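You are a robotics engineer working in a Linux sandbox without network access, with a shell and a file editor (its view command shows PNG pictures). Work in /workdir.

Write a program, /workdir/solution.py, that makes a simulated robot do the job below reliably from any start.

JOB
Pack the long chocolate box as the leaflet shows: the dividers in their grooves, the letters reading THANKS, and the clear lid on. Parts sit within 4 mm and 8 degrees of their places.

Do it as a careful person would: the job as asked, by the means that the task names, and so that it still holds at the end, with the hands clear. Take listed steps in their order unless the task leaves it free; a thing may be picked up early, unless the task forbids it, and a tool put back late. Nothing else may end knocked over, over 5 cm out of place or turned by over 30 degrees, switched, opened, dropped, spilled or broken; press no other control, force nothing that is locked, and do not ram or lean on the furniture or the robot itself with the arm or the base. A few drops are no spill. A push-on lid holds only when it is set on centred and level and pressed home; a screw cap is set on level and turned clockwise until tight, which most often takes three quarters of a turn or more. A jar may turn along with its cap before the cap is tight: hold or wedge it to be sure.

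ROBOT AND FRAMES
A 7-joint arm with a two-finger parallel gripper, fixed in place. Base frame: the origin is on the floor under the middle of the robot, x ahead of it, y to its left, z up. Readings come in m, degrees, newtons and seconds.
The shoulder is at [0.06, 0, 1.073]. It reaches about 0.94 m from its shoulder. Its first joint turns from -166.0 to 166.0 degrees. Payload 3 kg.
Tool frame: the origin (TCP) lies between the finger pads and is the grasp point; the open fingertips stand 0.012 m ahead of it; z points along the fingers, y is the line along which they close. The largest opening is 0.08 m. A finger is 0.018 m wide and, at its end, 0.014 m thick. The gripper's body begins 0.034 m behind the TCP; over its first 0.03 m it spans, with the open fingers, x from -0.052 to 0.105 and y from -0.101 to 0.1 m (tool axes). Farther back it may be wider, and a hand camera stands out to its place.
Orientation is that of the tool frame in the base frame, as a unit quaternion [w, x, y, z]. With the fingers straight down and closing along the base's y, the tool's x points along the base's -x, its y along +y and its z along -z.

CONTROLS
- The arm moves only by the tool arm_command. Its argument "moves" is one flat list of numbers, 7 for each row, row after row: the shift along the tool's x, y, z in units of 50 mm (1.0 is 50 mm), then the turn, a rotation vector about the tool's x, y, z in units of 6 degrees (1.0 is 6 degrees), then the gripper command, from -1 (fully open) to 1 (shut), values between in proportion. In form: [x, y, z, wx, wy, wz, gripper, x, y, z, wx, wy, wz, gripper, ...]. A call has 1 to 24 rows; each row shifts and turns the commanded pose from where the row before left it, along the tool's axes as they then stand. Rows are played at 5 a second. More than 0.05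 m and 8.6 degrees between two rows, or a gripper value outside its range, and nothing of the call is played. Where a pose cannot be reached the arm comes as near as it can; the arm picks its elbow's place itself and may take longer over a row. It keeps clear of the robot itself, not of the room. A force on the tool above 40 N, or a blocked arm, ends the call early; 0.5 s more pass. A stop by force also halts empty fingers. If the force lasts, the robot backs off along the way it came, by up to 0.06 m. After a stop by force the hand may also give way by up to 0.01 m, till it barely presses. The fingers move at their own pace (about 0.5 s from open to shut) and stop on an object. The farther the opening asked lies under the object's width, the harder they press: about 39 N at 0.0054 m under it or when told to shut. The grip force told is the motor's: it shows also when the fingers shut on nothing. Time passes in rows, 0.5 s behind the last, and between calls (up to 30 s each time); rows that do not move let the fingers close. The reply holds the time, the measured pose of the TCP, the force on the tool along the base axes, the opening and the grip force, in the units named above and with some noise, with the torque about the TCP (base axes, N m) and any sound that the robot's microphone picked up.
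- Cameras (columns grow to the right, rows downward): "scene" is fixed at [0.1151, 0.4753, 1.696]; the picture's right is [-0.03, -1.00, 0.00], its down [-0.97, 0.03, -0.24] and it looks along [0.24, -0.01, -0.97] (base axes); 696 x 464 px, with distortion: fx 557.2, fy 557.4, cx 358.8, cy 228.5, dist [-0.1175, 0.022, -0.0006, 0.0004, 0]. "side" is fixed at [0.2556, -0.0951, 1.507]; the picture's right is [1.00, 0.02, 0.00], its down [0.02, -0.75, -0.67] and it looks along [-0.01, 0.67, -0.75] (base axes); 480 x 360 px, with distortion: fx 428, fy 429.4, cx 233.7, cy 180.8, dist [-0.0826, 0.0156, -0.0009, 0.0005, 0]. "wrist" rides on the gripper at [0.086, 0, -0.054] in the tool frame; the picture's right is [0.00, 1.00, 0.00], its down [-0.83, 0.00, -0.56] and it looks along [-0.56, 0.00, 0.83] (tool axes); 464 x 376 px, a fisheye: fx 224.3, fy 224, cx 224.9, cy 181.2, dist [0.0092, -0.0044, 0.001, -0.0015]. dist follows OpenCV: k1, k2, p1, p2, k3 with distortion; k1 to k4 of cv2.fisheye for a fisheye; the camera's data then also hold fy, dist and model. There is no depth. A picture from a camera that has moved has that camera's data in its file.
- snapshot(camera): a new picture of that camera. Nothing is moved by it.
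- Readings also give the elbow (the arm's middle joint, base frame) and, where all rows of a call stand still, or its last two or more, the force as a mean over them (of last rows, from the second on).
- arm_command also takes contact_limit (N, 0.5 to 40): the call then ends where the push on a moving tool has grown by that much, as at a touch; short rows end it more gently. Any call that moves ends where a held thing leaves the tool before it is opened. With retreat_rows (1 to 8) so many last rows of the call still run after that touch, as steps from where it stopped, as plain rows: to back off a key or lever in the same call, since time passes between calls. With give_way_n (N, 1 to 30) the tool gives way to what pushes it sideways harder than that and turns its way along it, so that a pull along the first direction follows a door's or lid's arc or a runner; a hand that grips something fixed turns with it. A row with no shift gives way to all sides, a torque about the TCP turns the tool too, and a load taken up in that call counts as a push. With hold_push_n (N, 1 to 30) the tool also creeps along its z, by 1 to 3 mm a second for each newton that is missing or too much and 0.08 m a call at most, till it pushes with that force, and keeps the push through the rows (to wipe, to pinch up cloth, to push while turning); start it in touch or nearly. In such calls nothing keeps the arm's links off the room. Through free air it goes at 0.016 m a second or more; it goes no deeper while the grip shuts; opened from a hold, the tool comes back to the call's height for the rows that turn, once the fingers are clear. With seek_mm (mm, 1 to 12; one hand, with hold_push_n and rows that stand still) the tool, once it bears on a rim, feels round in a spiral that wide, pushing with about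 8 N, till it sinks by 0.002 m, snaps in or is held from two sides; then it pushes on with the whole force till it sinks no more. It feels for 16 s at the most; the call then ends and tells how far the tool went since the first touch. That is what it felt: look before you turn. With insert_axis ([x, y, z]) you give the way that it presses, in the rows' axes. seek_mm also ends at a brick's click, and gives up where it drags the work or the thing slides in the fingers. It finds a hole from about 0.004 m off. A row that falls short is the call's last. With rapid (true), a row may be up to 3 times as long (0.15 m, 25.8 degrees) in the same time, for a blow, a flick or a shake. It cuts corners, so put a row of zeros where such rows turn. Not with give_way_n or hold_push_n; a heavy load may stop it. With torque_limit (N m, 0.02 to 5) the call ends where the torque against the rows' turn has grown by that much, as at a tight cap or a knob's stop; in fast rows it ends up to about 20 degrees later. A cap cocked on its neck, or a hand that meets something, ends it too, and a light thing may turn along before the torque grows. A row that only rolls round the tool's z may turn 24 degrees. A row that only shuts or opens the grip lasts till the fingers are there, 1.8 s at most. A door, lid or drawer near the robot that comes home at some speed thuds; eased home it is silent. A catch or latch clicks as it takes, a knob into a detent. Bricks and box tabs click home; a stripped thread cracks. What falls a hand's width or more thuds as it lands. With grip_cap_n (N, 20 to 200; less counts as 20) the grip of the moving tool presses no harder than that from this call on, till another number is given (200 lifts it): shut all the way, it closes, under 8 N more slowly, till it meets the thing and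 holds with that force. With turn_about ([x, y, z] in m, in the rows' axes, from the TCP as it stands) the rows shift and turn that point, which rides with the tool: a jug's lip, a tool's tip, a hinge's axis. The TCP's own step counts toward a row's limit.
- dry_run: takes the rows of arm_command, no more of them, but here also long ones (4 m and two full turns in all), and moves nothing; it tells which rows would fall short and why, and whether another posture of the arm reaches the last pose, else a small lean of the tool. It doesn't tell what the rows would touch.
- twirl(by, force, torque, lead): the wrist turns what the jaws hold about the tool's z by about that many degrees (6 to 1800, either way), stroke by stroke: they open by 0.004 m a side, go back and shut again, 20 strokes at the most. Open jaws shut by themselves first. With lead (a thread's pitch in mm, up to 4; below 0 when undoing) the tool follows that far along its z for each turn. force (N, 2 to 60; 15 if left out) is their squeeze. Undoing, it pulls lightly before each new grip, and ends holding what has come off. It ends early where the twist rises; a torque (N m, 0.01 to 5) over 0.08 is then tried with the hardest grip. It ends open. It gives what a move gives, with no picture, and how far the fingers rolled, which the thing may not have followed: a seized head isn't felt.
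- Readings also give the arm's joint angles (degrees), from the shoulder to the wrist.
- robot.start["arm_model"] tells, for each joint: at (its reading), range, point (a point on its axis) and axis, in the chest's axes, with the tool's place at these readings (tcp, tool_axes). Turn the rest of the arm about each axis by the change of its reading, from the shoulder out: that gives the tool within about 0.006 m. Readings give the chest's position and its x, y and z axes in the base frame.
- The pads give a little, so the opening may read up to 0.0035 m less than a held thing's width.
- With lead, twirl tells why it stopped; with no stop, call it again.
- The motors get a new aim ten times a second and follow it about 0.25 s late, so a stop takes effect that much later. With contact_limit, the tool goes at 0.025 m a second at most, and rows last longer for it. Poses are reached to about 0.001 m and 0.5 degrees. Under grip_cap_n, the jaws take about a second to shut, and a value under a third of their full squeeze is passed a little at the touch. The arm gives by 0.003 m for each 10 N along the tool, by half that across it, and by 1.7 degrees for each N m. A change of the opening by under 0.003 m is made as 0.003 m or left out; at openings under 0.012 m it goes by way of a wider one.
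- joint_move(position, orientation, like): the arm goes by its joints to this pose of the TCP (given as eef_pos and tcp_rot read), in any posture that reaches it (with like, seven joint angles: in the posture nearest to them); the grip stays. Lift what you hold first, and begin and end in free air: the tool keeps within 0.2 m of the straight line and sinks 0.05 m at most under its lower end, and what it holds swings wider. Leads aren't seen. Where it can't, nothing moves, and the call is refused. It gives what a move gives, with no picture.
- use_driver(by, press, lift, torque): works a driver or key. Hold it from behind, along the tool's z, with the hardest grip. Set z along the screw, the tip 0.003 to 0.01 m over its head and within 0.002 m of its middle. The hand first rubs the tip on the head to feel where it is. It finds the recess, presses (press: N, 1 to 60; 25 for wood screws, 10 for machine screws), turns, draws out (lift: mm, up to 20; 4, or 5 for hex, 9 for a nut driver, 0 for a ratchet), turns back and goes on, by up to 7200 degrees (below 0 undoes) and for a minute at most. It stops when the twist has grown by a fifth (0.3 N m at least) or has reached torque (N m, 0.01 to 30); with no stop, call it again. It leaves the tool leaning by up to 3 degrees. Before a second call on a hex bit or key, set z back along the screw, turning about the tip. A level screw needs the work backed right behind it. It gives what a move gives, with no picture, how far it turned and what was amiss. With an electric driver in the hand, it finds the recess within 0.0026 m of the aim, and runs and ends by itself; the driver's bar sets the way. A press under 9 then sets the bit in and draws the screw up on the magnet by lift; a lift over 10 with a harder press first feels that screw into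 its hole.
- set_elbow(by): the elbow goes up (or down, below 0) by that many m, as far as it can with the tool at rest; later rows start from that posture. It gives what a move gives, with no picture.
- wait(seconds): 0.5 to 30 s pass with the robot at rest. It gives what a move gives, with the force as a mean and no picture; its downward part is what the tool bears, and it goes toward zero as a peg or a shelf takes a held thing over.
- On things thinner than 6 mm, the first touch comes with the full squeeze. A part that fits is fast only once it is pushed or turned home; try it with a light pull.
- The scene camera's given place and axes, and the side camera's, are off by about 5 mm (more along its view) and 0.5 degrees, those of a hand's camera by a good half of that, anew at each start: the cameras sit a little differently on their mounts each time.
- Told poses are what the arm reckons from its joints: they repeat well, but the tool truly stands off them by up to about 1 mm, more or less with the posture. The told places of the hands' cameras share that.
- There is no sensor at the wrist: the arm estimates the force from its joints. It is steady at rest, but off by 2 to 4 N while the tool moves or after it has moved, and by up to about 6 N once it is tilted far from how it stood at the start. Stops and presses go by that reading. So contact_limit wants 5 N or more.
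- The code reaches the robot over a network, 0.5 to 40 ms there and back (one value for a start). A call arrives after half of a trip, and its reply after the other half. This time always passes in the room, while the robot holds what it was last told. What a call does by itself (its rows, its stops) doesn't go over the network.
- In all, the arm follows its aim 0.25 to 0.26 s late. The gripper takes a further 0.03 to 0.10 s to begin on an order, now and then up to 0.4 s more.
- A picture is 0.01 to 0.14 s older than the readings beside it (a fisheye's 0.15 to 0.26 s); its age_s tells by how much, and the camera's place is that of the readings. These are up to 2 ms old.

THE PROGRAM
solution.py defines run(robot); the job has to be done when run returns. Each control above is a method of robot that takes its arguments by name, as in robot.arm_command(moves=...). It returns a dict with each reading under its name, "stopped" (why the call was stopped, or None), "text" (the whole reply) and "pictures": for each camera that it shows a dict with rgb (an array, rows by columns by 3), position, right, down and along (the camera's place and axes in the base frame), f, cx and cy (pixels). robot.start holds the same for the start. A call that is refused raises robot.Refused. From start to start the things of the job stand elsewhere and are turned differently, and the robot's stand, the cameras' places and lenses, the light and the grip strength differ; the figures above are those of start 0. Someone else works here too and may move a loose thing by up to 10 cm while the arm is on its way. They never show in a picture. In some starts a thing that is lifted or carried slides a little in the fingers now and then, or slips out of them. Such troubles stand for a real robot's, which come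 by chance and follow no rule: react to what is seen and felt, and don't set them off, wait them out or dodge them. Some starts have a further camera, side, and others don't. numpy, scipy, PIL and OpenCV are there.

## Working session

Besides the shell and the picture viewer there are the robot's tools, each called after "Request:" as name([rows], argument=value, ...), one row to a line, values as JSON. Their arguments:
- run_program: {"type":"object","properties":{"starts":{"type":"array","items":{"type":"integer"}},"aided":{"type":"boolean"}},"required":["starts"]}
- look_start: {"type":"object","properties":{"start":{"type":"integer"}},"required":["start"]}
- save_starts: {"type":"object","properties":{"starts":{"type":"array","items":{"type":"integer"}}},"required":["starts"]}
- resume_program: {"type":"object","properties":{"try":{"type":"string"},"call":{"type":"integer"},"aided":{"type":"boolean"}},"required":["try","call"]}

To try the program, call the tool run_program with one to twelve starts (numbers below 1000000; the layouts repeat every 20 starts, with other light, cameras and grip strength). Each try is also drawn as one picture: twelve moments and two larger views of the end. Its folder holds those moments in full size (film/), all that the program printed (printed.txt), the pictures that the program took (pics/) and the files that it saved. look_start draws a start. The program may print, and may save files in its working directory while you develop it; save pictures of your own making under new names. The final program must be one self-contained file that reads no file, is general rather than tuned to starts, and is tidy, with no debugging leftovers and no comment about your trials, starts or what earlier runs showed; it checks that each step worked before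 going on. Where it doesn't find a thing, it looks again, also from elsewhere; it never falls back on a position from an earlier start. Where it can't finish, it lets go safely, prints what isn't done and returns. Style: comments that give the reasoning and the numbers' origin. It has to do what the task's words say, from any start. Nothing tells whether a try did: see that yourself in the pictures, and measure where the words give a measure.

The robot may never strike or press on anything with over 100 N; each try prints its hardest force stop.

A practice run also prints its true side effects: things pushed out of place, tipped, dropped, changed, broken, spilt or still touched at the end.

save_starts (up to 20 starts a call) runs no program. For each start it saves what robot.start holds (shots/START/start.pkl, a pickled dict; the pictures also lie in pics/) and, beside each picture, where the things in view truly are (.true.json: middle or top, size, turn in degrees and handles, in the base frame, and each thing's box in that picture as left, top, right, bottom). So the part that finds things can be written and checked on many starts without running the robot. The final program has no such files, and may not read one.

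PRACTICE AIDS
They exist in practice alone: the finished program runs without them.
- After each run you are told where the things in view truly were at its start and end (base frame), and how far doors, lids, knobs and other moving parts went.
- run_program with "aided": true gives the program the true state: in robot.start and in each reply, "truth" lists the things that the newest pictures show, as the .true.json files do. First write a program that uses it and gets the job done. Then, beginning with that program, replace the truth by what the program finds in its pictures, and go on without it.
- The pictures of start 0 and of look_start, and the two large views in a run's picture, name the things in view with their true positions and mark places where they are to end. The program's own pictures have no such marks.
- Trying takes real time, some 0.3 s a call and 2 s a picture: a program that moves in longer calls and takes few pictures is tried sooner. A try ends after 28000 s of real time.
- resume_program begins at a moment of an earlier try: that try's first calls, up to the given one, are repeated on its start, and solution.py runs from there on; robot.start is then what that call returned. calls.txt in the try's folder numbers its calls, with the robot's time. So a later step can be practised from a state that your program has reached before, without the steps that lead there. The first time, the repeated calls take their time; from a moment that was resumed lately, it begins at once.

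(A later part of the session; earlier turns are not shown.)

Request:
run_program(starts=[274,275,276,277,278,279,280,281,282,283,284,285])

```text
start 274: the program ran to its end; ended at 440 s after 377 calls; force stops 0; side effects: none; picture: runs/065_start274/film.png
truly, at the start (base frame, m): long chocolate box middle [0.32, 0.639, 0.729], turned 123.0 degrees; card divider middle [0.103, 0.727, 0.743], turned -57.0 degrees; card divider middle [0.133, 0.747, 0.743], turned -57.0 degrees; card divider middle [0.163, 0.767, 0.743], turned -57.0 degrees; card divider middle [0.193, 0.786, 0.743], turned -57.0 degrees; card divider middle [0.223, 0.806, 0.743], turned -57.0 degrees; pink letter chocolate middle [0.611, 0.508, 0.732], turned 105.0 degrees; yellow letter chocolate middle [0.192, 0.58, 0.732], turned 107.0 degrees; green letter chocolate middle [0.39, 0.399, 0.739], turned -14.0 degrees; blue letter chocolate middle [0.25, 0.484, 0.732], turned -56.0 degrees; orange letter chocolate middle [0.304, 0.422, 0.732], turned -168.0 degrees; purple letter chocolate middle [0.475, 0.561, 0.732], turned -2.0 degrees; clear chocolate box lid middle [0.428, 0.698, 0.736], turned -46.0 degrees; divider rack middle [0.163, 0.767, 0.729], turned -57.0 degrees
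truly, at the end (base frame, m): long chocolate box middle [0.328, 0.641, 0.729], turned 122.0 degrees; card divider middle [0.29, 0.702, 0.737], turned -149.0 degrees; card divider middle [0.309, 0.672, 0.737], turned -148.0 degrees; card divider middle [0.328, 0.642, 0.737], turned -148.0 degrees; card divider middle [0.346, 0.612, 0.737], turned -149.0 degrees; card divider middle [0.365, 0.581, 0.737], turned -149.0 degrees; pink letter chocolate middle [0.282, 0.718, 0.736], turned -59.0 degrees; yellow letter chocolate middle [0.3, 0.687, 0.736], turned 122.0 degrees; green letter chocolate middle [0.32, 0.657, 0.736], turned -58.0 degrees; blue letter chocolate middle [0.337, 0.627, 0.736], turned -59.0 degrees; orange letter chocolate middle [0.356, 0.596, 0.736], turned -59.0 degrees; purple letter chocolate middle [0.374, 0.566, 0.736], turned -59.0 degrees; clear chocolate box lid middle [0.327, 0.641, 0.74], turned -58.0 degrees; divider rack middle [0.162, 0.766, 0.729], turned -57.0 degrees; setting board middle [0.502, 0.439, 0.724], turned -45.0 degrees; chocolate leaflet middle [0.51, 0.82, 0.853], turned -44.0 degrees
truly, parts that move: top small-parts cabinet drawer slides from 0 (shut) to 315 (open) mm: 0 at the start, 0 to 0 on the way, 0 at the end
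The box is packed.

start 275: the program ran to its end; ended at 505 s after 402 calls; force stops 0; side effects: none; picture: runs/065_start275/film.png
truly, at the start (base frame, m): long chocolate box middle [0.297, 0.354, 0.729], turned 139.0 degrees; card divider middle [0.144, 0.644, 0.743], turned -32.0 degrees; card divider middle [0.162, 0.675, 0.743], turned -32.0 degrees; card divider middle [0.181, 0.706, 0.743], turned -32.0 degrees; card divider middle [0.2, 0.736, 0.743], turned -32.0 degrees; card divider middle [0.219, 0.767, 0.743], turned -32.0 degrees; pink letter chocolate middle [0.35, 0.494, 0.732], turned 130.0 degrees; yellow letter chocolate middle [0.349, 0.57, 0.732], turned 109.0 degrees; green letter chocolate middle [0.249, 0.516, 0.732], turned 123.0 degrees; blue letter chocolate middle [0.251, 0.601, 0.732], turned -30.0 degrees; orange letter chocolate middle [0.168, 0.527, 0.732], turned 174.0 degrees; purple letter chocolate middle [0.529, 0.424, 0.74], turned -137.0 degrees; clear chocolate box lid middle [0.411, 0.639, 0.736], turned -42.0 degrees; setting board middle [0.48, 0.395, 0.724], turned -42.0 degrees; divider rack middle [0.181, 0.706, 0.729], turned -32.0 degrees
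truly, at the end (base frame, m): long chocolate box middle [0.301, 0.357, 0.729], turned 139.0 degrees; card divider middle [0.247, 0.404, 0.737], turned -131.0 degrees; card divider middle [0.274, 0.381, 0.737], turned -131.0 degrees; card divider middle [0.301, 0.357, 0.737], turned -131.0 degrees; card divider middle [0.328, 0.333, 0.737], turned -131.0 degrees; card divider middle [0.354, 0.31, 0.737], turned -131.0 degrees; pink letter chocolate middle [0.234, 0.415, 0.736], turned -41.0 degrees; yellow letter chocolate middle [0.26, 0.393, 0.736], turned 138.0 degrees; green letter chocolate middle [0.288, 0.368, 0.736], turned -41.0 degrees; blue letter chocolate middle [0.314, 0.345, 0.736], turned -41.0 degrees; orange letter chocolate middle [0.341, 0.321, 0.736], turned -41.0 degrees; purple letter chocolate middle [0.368, 0.298, 0.736], turned -41.0 degrees; clear chocolate box lid middle [0.3, 0.357, 0.74], turned -41.0 degrees; setting board middle [0.48, 0.395, 0.724], turned -42.0 degrees; divider rack middle [0.181, 0.705, 0.729], turned -32.0 degrees
truly, parts that move: top small-parts cabinet drawer slides from 0 (shut) to 315 (open) mm: 0 at the start, 0 to 0 on the way, 0 at the end
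The box is packed.

start 276: the program ran to its end; ended at 463 s after 387 calls; force stops 0; side effects: none; picture: runs/065_start276/film.png
truly, at the start (base frame, m): long chocolate box middle [0.401, -0.257, 0.729], turned -136.0 degrees; card divider middle [0.458, 0.023, 0.743], turned -144.0 degrees; card divider middle [0.479, -0.006, 0.743], turned -144.0 degrees; card divider middle [0.5, -0.035, 0.743], turned -144.0 degrees; card divider middle [0.521, -0.064, 0.743], turned -144.0 degrees; card divider middle [0.542, -0.094, 0.743], turned -144.0 degrees; pink letter chocolate middle [0.176, -0.271, 0.732], turned -7.0 degrees; yellow letter chocolate middle [0.321, -0.239, 0.732], turned -98.0 degrees; green letter chocolate middle [0.226, -0.228, 0.732], turned -35.0 degrees; blue letter chocolate middle [0.347, -0.518, 0.732], turned 13.0 degrees; orange letter chocolate middle [0.403, -0.352, 0.732], turned 140.0 degrees; purple letter chocolate middle [0.334, -0.125, 0.732], turned -16.0 degrees; clear chocolate box lid middle [0.505, -0.334, 0.736], turned -134.0 degrees; divider rack middle [0.5, -0.035, 0.729], turned -144.0 degrees
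truly, at the end (base frame, m): long chocolate box middle [0.402, -0.262, 0.729], turned -136.0 degrees; card divider middle [0.453, -0.212, 0.737], turned 135.0 degrees; card divider middle [0.427, -0.237, 0.737], turned 134.0 degrees; card divider middle [0.376, -0.287, 0.737], turned 134.0 degrees; card divider middle [0.351, -0.311, 0.737], turned 134.0 degrees; pink letter chocolate middle [0.465, -0.2, 0.736], turned -135.0 degrees; yellow letter chocolate middle [0.44, -0.225, 0.736], turned -135.0 degrees; green letter chocolate middle [0.414, -0.25, 0.736], turned -135.0 degrees; blue letter chocolate middle [0.389, -0.275, 0.736], turned 45.0 degrees; orange letter chocolate middle [0.364, -0.299, 0.736], turned -135.0 degrees; purple letter chocolate middle [0.339, -0.324, 0.736], turned 44.0 degrees; clear chocolate box lid middle [0.402, -0.261, 0.74], turned -135.0 degrees; setting board middle [0.262, -0.396, 0.724], turned -135.0 degrees; divider rack middle [0.499, -0.035, 0.729], turned -144.0 degrees; chocolate leaflet middle [0.593, -0.471, 0.853], turned -135.0 degrees
truly, parts that move: top small-parts cabinet drawer slides from 0 (shut) to 315 (open) mm: 0 at the start, 0 to 0 on the way, 0 at the end
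Trouble: the part slipped out of the fingers.
The box is packed.

start 277: the program ran to its end; ended at 481 s after 398 calls; force stops 0; side effects: none; picture: runs/065_start277/film.png
truly, at the start (base frame, m): long chocolate box middle [0.375, 0.427, 0.729], turned 52.0 degrees; card divider middle [0.158, 0.615, 0.743], turned -77.0 degrees; card divider middle [0.193, 0.624, 0.743], turned -77.0 degrees; card divider middle [0.228, 0.632, 0.743], turned -77.0 degrees; card divider middle [0.263, 0.64, 0.743], turned -77.0 degrees; card divider middle [0.298, 0.649, 0.743], turned -77.0 degrees; pink letter chocolate middle [0.472, 0.329, 0.74], turned 0.0 degrees; yellow letter chocolate middle [0.435, 0.232, 0.732], turned 124.0 degrees; green letter chocolate middle [0.36, 0.539, 0.732], turned 117.0 degrees; blue letter chocolate middle [0.664, 0.439, 0.732], turned -121.0 degrees; orange letter chocolate middle [0.611, 0.47, 0.732], turned -17.0 degrees; purple letter chocolate middle [0.267, 0.489, 0.732], turned -144.0 degrees; clear chocolate box lid middle [0.442, 0.612, 0.736], turned -45.0 degrees; setting board middle [0.502, 0.368, 0.724], turned -45.0 degrees
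truly, at the end (base frame, m): long chocolate box middle [0.371, 0.427, 0.729], turned 50.0 degrees; card divider middle [0.417, 0.482, 0.737], turned -40.0 degrees; card divider middle [0.394, 0.454, 0.737], turned -40.0 degrees; card divider middle [0.371, 0.427, 0.737], turned -40.0 degrees; card divider middle [0.347, 0.4, 0.737], turned -41.0 degrees; card divider middle [0.324, 0.373, 0.737], turned -40.0 degrees; pink letter chocolate middle [0.427, 0.494, 0.736], turned -130.0 degrees; yellow letter chocolate middle [0.405, 0.468, 0.736], turned 49.0 degrees; green letter chocolate middle [0.384, 0.44, 0.736], turned -130.0 degrees; blue letter chocolate middle [0.36, 0.413, 0.736], turned -130.0 degrees; orange letter chocolate middle [0.336, 0.386, 0.736], turned -130.0 degrees; purple letter chocolate middle [0.314, 0.36, 0.736], turned -130.0 degrees; clear chocolate box lid middle [0.371, 0.428, 0.74], turned -130.0 degrees; divider rack middle [0.228, 0.632, 0.729], turned -76.0 degrees; setting board middle [0.502, 0.368, 0.724], turned -45.0 degrees; chocolate leaflet middle [0.565, 0.707, 0.853], turned -45.0 degrees
truly, parts that move: top small-parts cabinet drawer slides from 0 (shut) to 315 (open) mm: 0 at the start, 0 to 0 on the way, 0 at the end
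The box is packed.

start 278: the program ran to its end; ended at 468 s after 389 calls; force stops 0; side effects: none; picture: runs/065_start278/film.png
truly, at the start (base frame, m): long chocolate box middle [0.331, 0.426, 0.729], turned -160.0 degrees; card divider middle [0.135, 0.627, 0.743], turned -33.0 degrees; card divider middle [0.155, 0.657, 0.743], turned -33.0 degrees; card divider middle [0.175, 0.688, 0.743], turned -33.0 degrees; card divider middle [0.194, 0.718, 0.743], turned -33.0 degrees; card divider middle [0.214, 0.748, 0.743], turned -33.0 degrees; pink letter chocolate middle [0.253, 0.291, 0.732], turned -20.0 degrees; yellow letter chocolate middle [0.63, 0.448, 0.732], turned 160.0 degrees; green letter chocolate middle [0.368, 0.217, 0.732], turned -112.0 degrees; blue letter chocolate middle [0.191, 0.46, 0.732], turned 106.0 degrees; orange letter chocolate middle [0.593, 0.409, 0.732], turned -129.0 degrees; purple letter chocolate middle [0.476, 0.231, 0.737], turned -44.0 degrees; clear chocolate box lid middle [0.407, 0.576, 0.736], turned -45.0 degrees; setting board middle [0.467, 0.332, 0.724], turned -45.0 degrees
truly, at the end (base frame, m): long chocolate box middle [0.332, 0.428, 0.729], turned -160.0 degrees; card divider middle [0.265, 0.404, 0.737], turned -70.0 degrees; card divider middle [0.299, 0.416, 0.737], turned -70.0 degrees; card divider middle [0.332, 0.428, 0.737], turned -70.0 degrees; card divider middle [0.366, 0.44, 0.737], turned -70.0 degrees; card divider middle [0.399, 0.452, 0.737], turned -70.0 degrees; pink letter chocolate middle [0.249, 0.398, 0.736], turned 20.0 degrees; yellow letter chocolate middle [0.282, 0.411, 0.736], turned -161.0 degrees; green letter chocolate middle [0.316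, 0.422, 0.736], turned 20.0 degrees; blue letter chocolate middle [0.349, 0.434, 0.736], turned 20.0 degrees; orange letter chocolate middle [0.381, 0.446, 0.736], turned 20.0 degrees; purple letter chocolate middle [0.415, 0.459, 0.736], turned 20.0 degrees; clear chocolate box lid middle [0.332, 0.428, 0.74], turned 20.0 degrees; setting board middle [0.467, 0.332, 0.724], turned -45.0 degrees; divider rack middle [0.174, 0.687, 0.729], turned -32.0 degrees; chocolate leaflet middle [0.503, 0.686, 0.853], turned -47.0 degrees
Trouble: the fingers did not get the H.
Trouble: the H is not to be seen.
The box is packed.

start 279: the program ran to its end; ended at 441 s after 363 calls; force stops 0; side effects: none; picture: runs/065_start279/film.png
truly, at the start (base frame, m): long chocolate box middle [0.507, 0.18, 0.729], turned -90.0 degrees; card divider middle [0.494, 0.387, 0.743], turned -96.0 degrees; card divider middle [0.53, 0.383, 0.743], turned -96.0 degrees; card divider middle [0.565, 0.379, 0.743], turned -96.0 degrees; card divider middle [0.601, 0.375, 0.743], turned -96.0 degrees; card divider middle [0.637, 0.371, 0.743], turned -96.0 degrees; pink letter chocolate middle [0.435, 0.057, 0.732], turned 101.0 degrees; yellow letter chocolate middle [0.427, 0.254, 0.732], turned 167.0 degrees; green letter chocolate middle [0.639, -0.129, 0.739], turned -136.0 degrees; blue letter chocolate middle [0.612, 0.27, 0.732], turned 36.0 degrees; orange letter chocolate middle [0.588, 0.128, 0.732], turned -164.0 degrees; purple letter chocolate middle [0.583, 0.061, 0.732], turned -176.0 degrees; clear chocolate box lid middle [0.693, 0.173, 0.736], turned -90.0 degrees; setting board middle [0.55, -0.062, 0.724], turned -87.0 degrees; sealed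 wafer carton middle [0.65, -0.417, 0.791], turned -105.0 degrees
truly, at the end (base frame, m): long chocolate box middle [0.511, 0.176, 0.729], turned -90.0 degrees; card divider middle [0.511, 0.248, 0.737], turned -180.0 degrees; card divider middle [0.511, 0.212, 0.737], turned -180.0 degrees; card divider middle [0.511, 0.177, 0.737], turned -180.0 degrees; card divider middle [0.512, 0.141, 0.737], turned -180.0 degrees; card divider middle [0.511, 0.105, 0.737], turned -180.0 degrees; pink letter chocolate middle [0.511, 0.265, 0.736], turned -90.0 degrees; yellow letter chocolate middle [0.511, 0.23, 0.736], turned 91.0 degrees; green letter chocolate middle [0.511, 0.195, 0.736], turned -89.0 degrees; blue letter chocolate middle [0.511, 0.158, 0.736], turned 91.0 degrees; orange letter chocolate middle [0.511, 0.123, 0.736], turned -90.0 degrees; purple letter chocolate middle [0.512, 0.087, 0.736], turned -90.0 degrees; clear chocolate box lid middle [0.511, 0.177, 0.74], turned -90.0 degrees; divider rack middle [0.566, 0.379, 0.729], turned -96.0 degrees; setting board middle [0.55, -0.062, 0.724], turned -87.0 degrees; chocolate leaflet middle [0.843, 0.158, 0.853], turned -91.0 degrees
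truly, parts that move: top small-parts cabinet drawer slides from 0 (shut) to 315 (open) mm: 0 at the start, 0 to 0 on the way, 0 at the end
The box is packed.

start 280: the program ran to its end; ended at 537 s after 416 calls; force stops 0; side effects: none; picture: runs/065_start280/film.png
truly, at the start (base frame, m): long chocolate box middle [0.326, 0.519, 0.729], turned -64.0 degrees; card divider middle [0.198, 0.667, 0.743], turned -55.0 degrees; card divider middle [0.228, 0.687, 0.743], turned -55.0 degrees; card divider middle [0.257, 0.708, 0.743], turned -55.0 degrees; card divider middle [0.287, 0.728, 0.743], turned -55.0 degrees; card divider middle [0.316, 0.749, 0.743], turned -55.0 degrees; pink letter chocolate middle [0.316, 0.373, 0.732], turned 110.0 degrees; yellow letter chocolate middle [0.376, 0.279, 0.732], turned 66.0 degrees; green letter chocolate middle [0.336, 0.316, 0.732], turned 141.0 degrees; blue letter chocolate middle [0.167, 0.514, 0.732], turned 32.0 degrees; orange letter chocolate middle [0.463, 0.32, 0.74], turned 57.0 degrees; purple letter chocolate middle [0.57, 0.499, 0.732], turned -90.0 degrees; clear chocolate box lid middle [0.433, 0.598, 0.736], turned -39.0 degrees; peach wrapping sheet middle [-0.279, 0.562, 0.62], its own corners [[-0.456, 0.562, 0.62], [-0.279, 0.385, 0.62], [-0.103, 0.562, 0.62], [-0.279, 0.739, 0.62]], 100% lying open
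truly, at the end (base frame, m): long chocolate box middle [0.326, 0.515, 0.729], turned -63.0 degrees; card divider middle [0.293, 0.578, 0.737], turned 27.0 degrees; card divider middle [0.31, 0.547, 0.737], turned -153.0 degrees; card divider middle [0.326, 0.515, 0.737], turned -153.0 degrees; card divider middle [0.343, 0.483, 0.737], turned -153.0 degrees; card divider middle [0.359, 0.452, 0.737], turned -153.0 degrees; pink letter chocolate middle [0.285, 0.594, 0.736], turned -63.0 degrees; yellow letter chocolate middle [0.302, 0.562, 0.736], turned 118.0 degrees; green letter chocolate middle [0.319, 0.53, 0.736], turned -62.0 degrees; blue letter chocolate middle [0.333, 0.498, 0.736], turned -62.0 degrees; orange letter chocolate middle [0.351, 0.468, 0.736], turned -63.0 degrees; purple letter chocolate middle [0.367, 0.435, 0.736], turned -63.0 degrees; clear chocolate box lid middle [0.326, 0.515, 0.74], turned -62.0 degrees; divider rack middle [0.256, 0.705, 0.729], turned -55.0 degrees; setting board middle [0.502, 0.368, 0.724], turned -45.0 degrees; chocolate leaflet middle [0.528, 0.737, 0.853], turned -46.0 degrees
truly, parts that move: top small-parts cabinet drawer slides from 0 (shut) to 315 (open) mm: 0 at the start, 0 to 0 on the way, 0 at the end
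The box is packed.

start 281: the program ran to its end; ended at 659 s after 626 calls; force stops 0; side effects: none; picture: runs/065_start281/film.png
truly, at the start (base frame, m): long chocolate box middle [0.374, 0.546, 0.729], turned -46.0 degrees; card divider middle [0.146, 0.606, 0.743], turned -25.0 degrees; card divider middle [0.161, 0.639, 0.743], turned -25.0 degrees; card divider middle [0.177, 0.671, 0.743], turned -25.0 degrees; card divider middle [0.192, 0.704, 0.743], turned -25.0 degrees; card divider middle [0.207, 0.736, 0.743], turned -25.0 degrees; pink letter chocolate middle [0.549, 0.302, 0.737], turned 141.0 degrees; yellow letter chocolate middle [0.44, 0.615, 0.732], turned -50.0 degrees; green letter chocolate middle [0.331, 0.331, 0.732], turned -80.0 degrees; blue letter chocolate middle [0.26, 0.374, 0.732], turned 18.0 degrees; orange letter chocolate middle [0.482, 0.429, 0.74], turned 62.0 degrees; purple letter chocolate middle [0.531, 0.534, 0.732], turned -119.0 degrees; clear chocolate box lid middle [0.272, 0.478, 0.736], turned 134.0 degrees; setting board middle [0.501, 0.367, 0.724], turned -48.0 degrees
truly, at the end (base frame, m): long chocolate box middle [0.374, 0.546, 0.729], turned -46.0 degrees; card divider middle [0.324, 0.597, 0.737], turned -136.0 degrees; card divider middle [0.349, 0.572, 0.737], turned -136.0 degrees; card divider middle [0.374, 0.546, 0.737], turned -136.0 degrees; card divider middle [0.398, 0.52, 0.737], turned -136.0 degrees; card divider middle [0.423, 0.495, 0.737], turned -136.0 degrees; pink letter chocolate middle [0.312, 0.611, 0.736], turned -46.0 degrees; yellow letter chocolate middle [0.44, 0.615, 0.732], turned -50.0 degrees; green letter chocolate middle [0.361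, 0.559, 0.736], turned -45.0 degrees; blue letter chocolate middle [0.386, 0.534, 0.736], turned -46.0 degrees; orange letter chocolate middle [0.411, 0.507, 0.736], turned -45.0 degrees; purple letter chocolate middle [0.479, 0.595, 0.732], turned -115.0 degrees; clear chocolate box lid middle [0.272, 0.478, 0.736], turned 134.0 degrees; chocolate leaflet middle [0.541, 0.719, 0.853], turned -46.0 degrees; setting board middle [0.501, 0.367, 0.724], turned -48.0 degrees; divider rack middle [0.175, 0.669, 0.729], turned -25.0 degrees
truly, parts that move: top small-parts cabinet drawer slides from 0 (shut) to 315 (open) mm: 0 at the start, 0 to 0 on the way, 0 at the end
Trouble: the fingers met something on the way to the H.
Trouble: the fingers met something on the way to the H.
Trouble: the fingers met something on the way to the H.
Trouble: the fingers met something on the way to the H.
Trouble: the fingers met something on the way to the H.
Trouble: the fingers met something on the way to the H.
Trouble: the fingers met something on the way to the H.
Trouble: the fingers met something on the way to the H.
Trouble: the fingers met something on the way to the H.
Trouble: the fingers met something on the way to the H.
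Trouble: the S is not to be seen.
Trouble: there is no way to move the S.
Trouble: there is no way to move the S.
Trouble: there is no way to move the S.
Trouble: there is no way to move the S.
Trouble: there is no way to move the S.
Trouble: there is no way to move the S.
Trouble: there is no way to move the S.
Trouble: there is no way to move the S.
Trouble: there is no way to move the S.
Trouble: there is no way to move the H.
Trouble: there is no way to move the H.
Trouble: there is no way to move the H.
Trouble: there is no way to move the H.
Trouble: there is no way to move the H.
Trouble: there is no way to move the H.
Trouble: there is no way to move the H.
Trouble: there is no way to move the H.
Trouble: there is no way to move the H.
Trouble: there is no way to move the H.
Trouble: there is no way to move the S.
Trouble: there is no way to move the S.
Trouble: there is no way to move the S.
Trouble: there is no way to move the S.
Trouble: there is no way to move the S.
Trouble: there is no way to move the S.
Trouble: there is no way to move the S.
Trouble: there is no way to move the S.
Trouble: there is no way to move the S.
Trouble: there is no way to move the S.
Not done: the letter H, the letter S, the lid.

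start 282: the program ran to its end; ended at 617 s after 509 calls; force stops 0; side effects: none; picture: runs/065_start282/film.png
truly, at the start (base frame, m): long chocolate box middle [0.061, 0.703, 0.729], turned 57.0 degrees; card divider middle [0.105, 0.545, 0.743], turned -32.0 degrees; card divider middle [0.124, 0.576, 0.743], turned -32.0 degrees; card divider middle [0.143, 0.606, 0.743], turned -32.0 degrees; card divider middle [0.163, 0.637, 0.743], turned -32.0 degrees; card divider middle [0.182, 0.667, 0.743], turned -32.0 degrees; pink letter chocolate middle [0.231, 0.572, 0.732], turned 83.0 degrees; yellow letter chocolate middle [0.449, 0.281, 0.738], turned 99.0 degrees; green letter chocolate middle [0.312, 0.501, 0.732], turned 12.0 degrees; blue letter chocolate middle [0.268, 0.378, 0.732], turned -72.0 degrees; orange letter chocolate middle [0.231, 0.429, 0.732], turned 36.0 degrees; purple letter chocolate middle [0.547, 0.508, 0.732], turned -171.0 degrees; clear chocolate box lid middle [0.363, 0.622, 0.736], turned -42.0 degrees; divider rack middle [0.143, 0.606, 0.729], turned -32.0 degrees; setting board middle [0.431, 0.368, 0.724], turned -45.0 degrees
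truly, at the end (base frame, m): long chocolate box middle [0.058, 0.705, 0.729], turned 58.0 degrees; card divider middle [0.096, 0.765, 0.737], turned -32.0 degrees; card divider middle [0.077, 0.735, 0.737], turned -32.0 degrees; card divider middle [0.058, 0.704, 0.737], turned -32.0 degrees; card divider middle [0.039, 0.674, 0.737], turned -32.0 degrees; card divider middle [0.019, 0.644, 0.737], turned -32.0 degrees; pink letter chocolate middle [0.105, 0.779, 0.736], turned -121.0 degrees; yellow letter chocolate middle [0.086, 0.749, 0.736], turned 58.0 degrees; green letter chocolate middle [0.067, 0.72, 0.736], turned -122.0 degrees; blue letter chocolate middle [0.049, 0.688, 0.736], turned -121.0 degrees; orange letter chocolate middle [0.029, 0.66, 0.736], turned -122.0 degrees; purple letter chocolate middle [0.01, 0.629, 0.736], turned -123.0 degrees; clear chocolate box lid middle [0.058, 0.704, 0.74], turned 58.0 degrees; divider rack middle [0.142, 0.606, 0.729], turned -32.0 degrees; chocolate leaflet middle [0.434, 0.759, 0.853], turned -46.0 degrees
truly, parts that move: top small-parts cabinet drawer slides from 0 (shut) to 315 (open) mm: 0 at the start, 0 to 0 on the way, 0 at the end
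Trouble: the fingers did not get the divider.
Trouble: the fingers did not get the divider.
Trouble: the part slipped out of the fingers.
Trouble: the part slipped out of the fingers.
The box is packed.

start 283: the program ran to its end; ended at 529 s after 426 calls; force stops 0; side effects: none; picture: runs/065_start283/film.png
truly, at the start (base frame, m): long chocolate box middle [0.333, 0.165, 0.729], turned -87.0 degrees; card divider middle [0.28, 0.33, 0.743], turned -86.0 degrees; card divider middle [0.315, 0.332, 0.743], turned -86.0 degrees; card divider middle [0.351, 0.335, 0.743], turned -86.0 degrees; card divider middle [0.387, 0.337, 0.743], turned -86.0 degrees; card divider middle [0.423, 0.339, 0.743], turned -86.0 degrees; pink letter chocolate middle [0.396, -0.18, 0.736], turned 174.0 degrees; yellow letter chocolate middle [0.36, -0.017, 0.736], turned -90.0 degrees; green letter chocolate middle [0.424, 0.069, 0.732], turned -21.0 degrees; blue letter chocolate middle [0.456, 0.006, 0.732], turned -167.0 degrees; orange letter chocolate middle [0.291, -0.025, 0.732], turned -74.0 degrees; purple letter chocolate middle [0.262, 0.029, 0.732], turned 77.0 degrees; clear chocolate box lid middle [0.55, 0.151, 0.736], turned -87.0 degrees; divider rack middle [0.351, 0.335, 0.729], turned -86.0 degrees; chocolate leaflet middle [0.699, 0.12, 0.853], turned -90.0 degrees
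truly, at the end (base frame, m): long chocolate box middle [0.346, 0.163, 0.729], turned -85.0 degrees; card divider middle [0.34, 0.234, 0.737], turned -175.0 degrees; card divider middle [0.344, 0.199, 0.737], turned -176.0 degrees; card divider middle [0.346, 0.163, 0.737], turned -176.0 degrees; card divider middle [0.349, 0.128, 0.737], turned -176.0 degrees; card divider middle [0.351, 0.092, 0.737], turned -176.0 degrees; pink letter chocolate middle [0.339, 0.253, 0.736], turned -85.0 degrees; yellow letter chocolate middle [0.342, 0.217, 0.736], turned -85.0 degrees; green letter chocolate middle [0.345, 0.181, 0.736], turned -85.0 degrees; blue letter chocolate middle [0.348, 0.145, 0.736], turned -85.0 degrees; orange letter chocolate middle [0.351, 0.11, 0.736], turned -86.0 degrees; purple letter chocolate middle [0.353, 0.074, 0.736], turned 94.0 degrees; clear chocolate box lid middle [0.346, 0.164, 0.74], turned -85.0 degrees; divider rack middle [0.352, 0.335, 0.729], turned -86.0 degrees; chocolate leaflet middle [0.699, 0.12, 0.853], turned -90.0 degrees; setting board middle [0.429, -0.102, 0.724], turned -93.0 degrees
truly, parts that move: top small-parts cabinet drawer slides from 0 (shut) to 315 (open) mm: 0 at the start, 0 to 0 on the way, 0 at the end
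The box is packed.

start 284: the program ran to its end; ended at 453 s after 380 calls; force stops 0; side effects: none; picture: runs/065_start284/film.png
truly, at the start (base frame, m): long chocolate box middle [0.419, 0.15, 0.729], turned -42.0 degrees; card divider middle [0.391, 0.325, 0.743], turned -92.0 degrees; card divider middle [0.427, 0.323, 0.743], turned -92.0 degrees; card divider middle [0.463, 0.322, 0.743], turned -92.0 degrees; card divider middle [0.499, 0.32, 0.743], turned -92.0 degrees; card divider middle [0.535, 0.319, 0.743], turned -92.0 degrees; pink letter chocolate middle [0.522, -0.033, 0.732], turned -86.0 degrees; yellow letter chocolate middle [0.396, -0.226, 0.737], turned 162.0 degrees; green letter chocolate middle [0.33, -0.177, 0.732], turned -90.0 degrees; blue letter chocolate middle [0.595, -0.068, 0.732], turned 64.0 degrees; orange letter chocolate middle [0.409, 0.013, 0.732], turned 148.0 degrees; purple letter chocolate middle [0.446, -0.111, 0.74], turned -152.0 degrees; clear chocolate box lid middle [0.589, 0.09, 0.736], turned -90.0 degrees; setting board middle [0.465, -0.145, 0.724], turned -90.0 degrees; chocolate leaflet middle [0.745, 0.057, 0.853], turned -92.0 degrees; divider rack middle [0.463, 0.322, 0.729], turned -92.0 degrees
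truly, at the end (base frame, m): long chocolate box middle [0.422, 0.152, 0.729], turned -42.0 degrees; card divider middle [0.37, 0.2, 0.737], turned -132.0 degrees; card divider middle [0.396, 0.176, 0.737], turned -132.0 degrees; card divider middle [0.423, 0.152, 0.737], turned -132.0 degrees; card divider middle [0.449, 0.128, 0.737], turned -132.0 degrees; card divider middle [0.475, 0.104, 0.737], turned -133.0 degrees; pink letter chocolate middle [0.356, 0.212, 0.736], turned -42.0 degrees; yellow letter chocolate middle [0.384, 0.187, 0.736], turned -42.0 degrees; green letter chocolate middle [0.409, 0.164, 0.736], turned -42.0 degrees; blue letter chocolate middle [0.436, 0.14, 0.736], turned 138.0 degrees; orange letter chocolate middle [0.461, 0.116, 0.736], turned -42.0 degrees; purple letter chocolate middle [0.489, 0.092, 0.736], turned -42.0 degrees; clear chocolate box lid middle [0.422, 0.152, 0.74], turned -42.0 degrees; divider rack middle [0.463, 0.322, 0.729], turned -92.0 degrees; chocolate leaflet middle [0.745, 0.057, 0.853], turned -92.0 degrees; setting board middle [0.465, -0.145, 0.724], turned -90.0 degrees
truly, parts that move: top small-parts cabinet drawer slides from 0 (shut) to 315 (open) mm: 0 at the start, 0 to 0 on the way, 0 at the end
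The box is packed.

start 285: the program ran to its end; ended at 471 s after 396 calls; force stops 0; side effects: none; picture: runs/065_start285/film.png
truly, at the start (base frame, m): long chocolate box middle [0.394, -0.182, 0.729], turned -65.0 degrees; card divider middle [0.523, -0.041, 0.743], turned -149.0 degrees; card divider middle [0.541, -0.072, 0.743], turned -149.0 degrees; card divider middle [0.56, -0.102, 0.743], turned -149.0 degrees; card divider middle [0.579, -0.133, 0.743], turned -149.0 degrees; card divider middle [0.598, -0.164, 0.743], turned -149.0 degrees; pink letter chocolate middle [0.151, -0.29, 0.732], turned -153.0 degrees; yellow letter chocolate middle [0.177, -0.229, 0.732], turned -4.0 degrees; green letter chocolate middle [0.271, -0.244, 0.732], turned 60.0 degrees; blue letter chocolate middle [0.38, -0.494, 0.732], turned -7.0 degrees; orange letter chocolate middle [0.217, -0.464, 0.736], turned -140.0 degrees; purple letter chocolate middle [0.394, -0.327, 0.732], turned 138.0 degrees; clear chocolate box lid middle [0.505, -0.32, 0.736], turned -131.0 degrees; setting board middle [0.256, -0.391, 0.724], turned -134.0 degrees; chocolate leaflet middle [0.618, -0.443, 0.853], turned -135.0 degrees
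truly, at the end (base frame, m): long chocolate box middle [0.398, -0.182, 0.729], turned -66.0 degrees; card divider middle [0.369, -0.117, 0.737], turned -156.0 degrees; card divider middle [0.383, -0.15, 0.737], turned -156.0 degrees; card divider middle [0.398, -0.183, 0.737], turned -156.0 degrees; card divider middle [0.413, -0.214, 0.737], turned -156.0 degrees; card divider middle [0.427, -0.247, 0.737], turned -156.0 degrees; pink letter chocolate middle [0.361, -0.101, 0.736], turned -66.0 degrees; yellow letter chocolate middle [0.376, -0.134, 0.736], turned 114.0 degrees; green letter chocolate middle [0.391, -0.166, 0.736], turned -66.0 degrees; blue letter chocolate middle [0.406, -0.197, 0.736], turned -66.0 degrees; orange letter chocolate middle [0.42, -0.232, 0.736], turned -65.0 degrees; purple letter chocolate middle [0.435, -0.262, 0.736], turned 114.0 degrees; clear chocolate box lid middle [0.398, -0.182, 0.74], turned -65.0 degrees; divider rack middle [0.561, -0.104, 0.729], turned -148.0 degrees; chocolate leaflet middle [0.618, -0.443, 0.853], turned -135.0 degrees; setting board middle [0.256, -0.391, 0.724], turned -134.0 degrees
truly, parts that move: top small-parts cabinet drawer slides from 0 (shut) to 315 (open) mm: 0 at the start, 0 to 0 on the way, 0 at the end
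Trouble: the T is not to be seen.
The box is packed.
```

View /workdir/runs/065_start281/film.png

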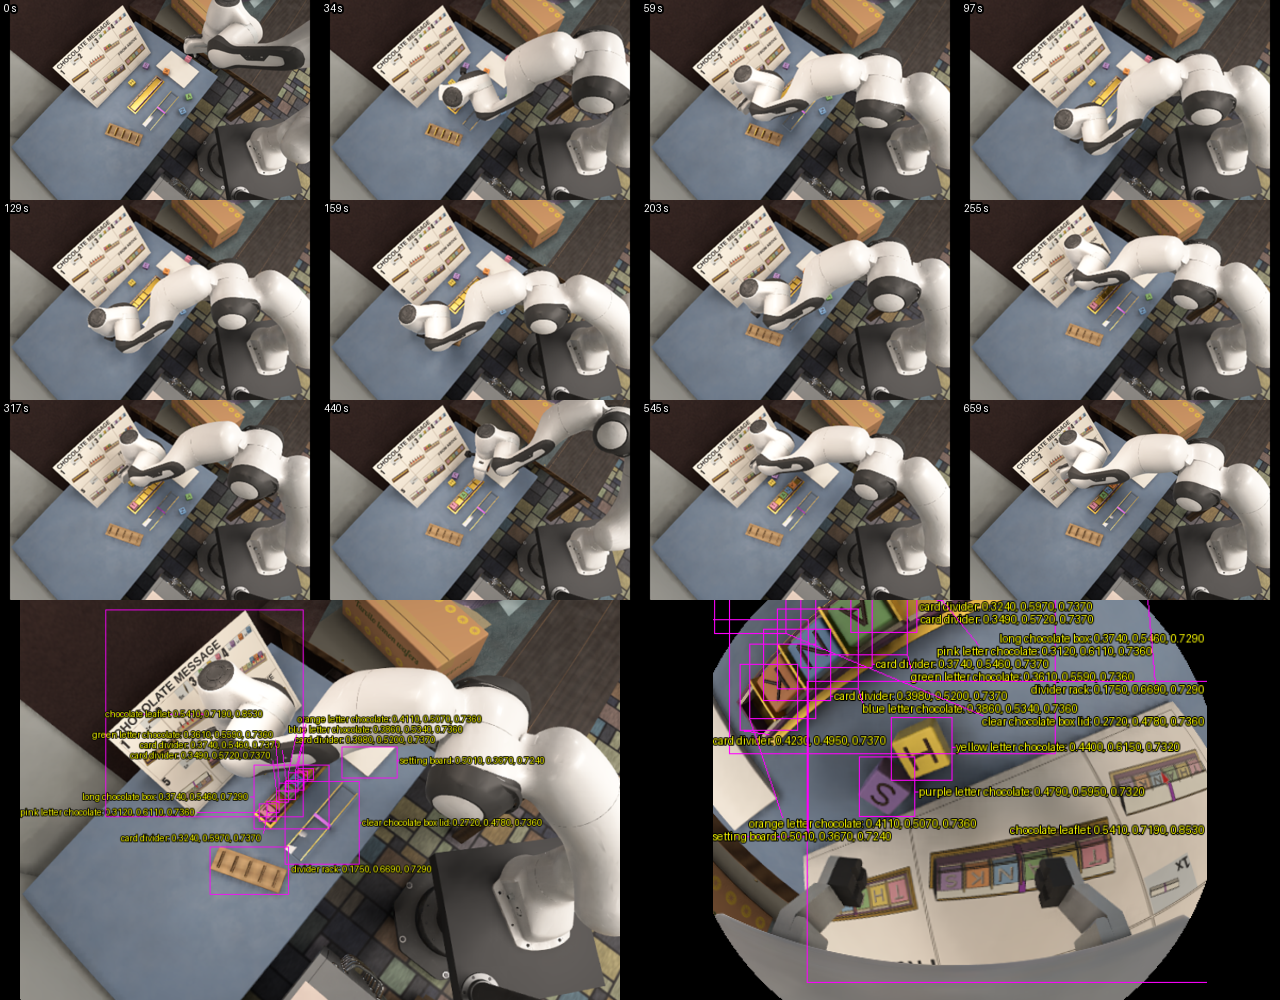

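```bash
cd /workdir && cat tr.sh; cat rp.py; ls runs/065_start281 | head -20; grep -n "Trouble" runs/065_start281/trace.txt | head -20; cat dev/log.py
```

```text
#!/bin/bash
# tr.sh run first last
grep -v dry_run /workdir/runs/$1/trace.txt | paste -sd' ' | sed 's/ \([0-9]* pic[0-9]\)/\n\1/g' | sed 's/arm_command //; s/  */ /g; s/rows=0 t=None.*//; s/place_[a-z]*\///; s/: the force on the tool changed by as much as was asked[^m]*mm[^m]*/ TOUCH /; s/look_over\/look_from/lo/; s/\/move//' | awk -v a=$2 -v b=$3 '$1>=a && $1<=b' | cut -c1-220
from lib_dev import *
import main as M
from main import *
np.set_printoptions(suppress=True,linewidth=200)
class Run:
    def __init__(s,d):
        s.d=sorted(glob.glob(f'/workdir/runs/{d}*'))[0]; s.P=pics(s.d); f=glob.glob(s.d+'/**/fits.pkl',recursive=True); s.F=pickle.load(open(f[0],'rb')) if f else []
    def view(s,t):
        v=View(s.P[t[0]],t[1],t[2],t[3]); v.number=t[0]; return v
    def get(s,i):
        f=s.F[i]; B=lambda l:[Block(-h,h,fr) for fr,h in l]
        m=Model.__new__(Model); m.__dict__.update(f['model']); m.blocks=B(m.blocks)
        return m,[s.view(t) for t in f['views']],f['guess'],f['sigma'],B(f['blocks']),f['reach']
    def list(s,a=0,b=None):
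        for i,f in list(enumerate(s.F))[a:b]: print(i,f['caller'],[t[0] for t in f['views']],len(f['model']['points']),round(f['out'][1],2),six_of(inv(f['guess'])@f['out'][0]).round(1),'z',f['out'][0][2,3].round(1))
def overlay(m,v,W,blocks=(),k=3,pad=25,size=None):
    im=up(v.rgb.clip(0,255).astype(np.uint8),k).copy()
    i,px,n,sl=edge_profiles(m,v,W,blocks,2)
    if len(i):
        off,f=nearest_edges(sl,2)
        for p,o,ok in zip(px,off,f): cv2.circle(im,(int((p[0]+.5)*k*16-8),int((p[1]+.5)*k*16-8)),20,(0,255,0) if ok and abs(o)<.9 else (255,0,0),-1,cv2.LINE_AA,4)
    else: px=v.project(W[None,:3,3])
    if size:
        c=((px.min(0)+px.max(0))/2*k).astype(int); im=cv2.copyMakeBorder(im,size[1],size[1],size[0],size[0],0); im=im[c[1]+size[1]//2:c[1]+size[1]*3//2,c[0]+size[0]//2:c[0]+size[0]*3//2].copy()
    cv2.putText(im,str(getattr(v,'number','')),(4,16),0,.55,(255,255,0),1)
    return im
def shows(r,idx,k=2.5,size=(800,500),cols=2):
    ims=[]
    for i in idx:
        m,vs,g,s,b,_=r.get(i); ims.append(overlay(m,vs[-1],r.F[i]['out'][0],b,k,size=size))
    save('a.png',grid(ims,cols))
class FakeArm:
    opening=80
def packer(parts,**k):
    p=Packer.__new__(Packer); p.arm=FakeArm(); p.parts=Parts(parts); p.grooves=set(); p.cells=set(); p.slots=set(range(5)); p.held=p.grip=p.table=None; p.__dict__.update(k); return p
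def state(d,i):
    s=pickle.load(open(sorted(glob.glob(f'/workdir/runs/{d}*'))[0]+'/state.pkl','rb'))
    if i is None: return [(k,x['call'],x['what']) for k,x in enumerate(s)]
    s=dict(s[i]); p=packer(s.pop('parts'),**s); p.arm.tool=s['tool']; p.table=table_of(s['bare'],s['centre']); return p
def table_of(bare,centre):
    if bare is None: return None
    t=Table.__new__(Table); t.chart=Chart([],centre); t.bare=bare; t.clearing=ndimage.distance_transform_edt(bare)*2.5; t.sides=ConvexHull(t.chart.xy[bare]).equations; return t
def why(p,tool,opening,*w):
    a=p.around(*w); out=set()
    for t in (tool,hover(tool)):
        body=apply(t,HAND); f=apply(t,finger_points(opening)); pts=np.vstack([body,f])
        wr=wrist_of(t); fa=apply(flat(*wr[:2],azimuth(wr),wr[2]),FOREARM)
        if not in_reach(t): out.add('reach')
        if a.table and a.table.overhang(pts[pts[:,2]<160]).max(initial=0)>115: out.add('edge')
        if min(b.gap(np.vstack([pts,fa])).min() for b in a.tall)<=7: out.add('leaflet')
        if f[:,2].min()<=1: out.add('tips')
        if body[:,2].min()<=6: out.add('body')
        for n in p.parts:
            if n!='leaflet' and min(b.gap(body if n in w else pts).min() for b in p.blocks(n))<=2: out.add(n)
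    return '+'.join(sorted(out))
def layouts():
    L={}
    for f in sorted(glob.glob('/workdir/runs/0[3-5]*/state.pkl')):
        d=f.split('/')[-2]
        try:
            if len(state(d,None))>1: state(d,1); L[int(d.split('start')[1])%20]=d
        except Exception: pass
    return dict(sorted(L.items()))
calls.txt
film
film.png
fits.pkl
pics
printed.txt
solution.py
state.pkl
trace.txt
import pickle as _pk, traceback as _tb, copy as _cp
_LOG=[]; _N=[0]; _CALL=[0]
_look=Workplace.look
def _lk(self,*a,**k):
    v=_look(self,*a,**k); _N[0]+=1; v.number=_N[0]; v.opening=self.arm.width; v.gain=np.median(v.rgb[100:250,100:350].reshape(-1,3)/np.maximum(v.picture['rgb'][100:250,100:350].reshape(-1,3),1),0); return v
Workplace.look=_lk
_mv=Arm.move
def _move(self,*g,**k):
    try: return _mv(self,*g,**k)
    finally:
        with open('trace.txt','a') as o: o.write(f"      miss {six_of(inv(g[-1])@self.tool).round(1)}\n")
Arm.move=_move
_fit=fit
def fit(model,views,guess,sigma,blocks=(),reach=8):
    vs=[(v.number,v.opening,v.mount.copy(),v.gain) for v in views]
    r=_fit(model,views,guess,sigma,blocks,reach)
    _LOG.append(dict(model=dict(model.__dict__,blocks=[(b.frame,b.half) for b in model.blocks]),views=vs,guess=guess,sigma=sigma,blocks=[(b.frame,b.half) for b in blocks],reach=reach,out=r,caller='/'.join(f.name for f in _tb.extract_stack()[-4:-1])))
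    return r
_STATE=[]
_att=Packer.attempt
def attempt(self,action,*a):
    _STATE.append(dict(call=_CALL[0],what=(action.__name__,*a),parts=dict(self.parts),grooves=set(self.grooves),cells=set(self.cells),slots=set(self.slots),mount=self.mount,tool=self.arm.tool,bare=self.table and self.table.bare,centre=self.centre))
    return _att(self,action,*a)
Packer.attempt=attempt
_run=run
class _R:
    def __init__(s,r): s._r=r; s.start=r.start; s.Refused=r.Refused
    def __getattr__(s,n):
        def f(**k):
            r=getattr(s._r,n)(**k); _CALL[0]+=1
            with open('trace.txt','a') as o:
                o.write(f"{_CALL[0]} pic{_N[0]+(n=='snapshot')} {n} {'/'.join(f.name for f in _tb.extract_stack()[7:-1] if f.name not in ('attempt','_move','play','_lk','look','<genexpr>'))} rows={len(k.get('moves',[]))//7} t={r.get('time_s')} p={r.get('eef_pos')} f={r.get('force')} w={r.get('grip_width')} J5={[round(q) for q in r.get('joint angles') or [0]]} {r.get('stopped') or ''} {r['text'][:200] if r.get('would fall short') else ''} {r.get('sound') or r.get('sounds') or ''}\n")
            return r
        return f
def run(robot):
    np.set_printoptions(suppress=True,linewidth=200)
    open('trace.txt','w').close()
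    try: _run(_R(robot))
    finally: _pk.dump(_LOG,open('fits.pkl','wb')); _pk.dump(_STATE,open('state.pkl','wb'))
```

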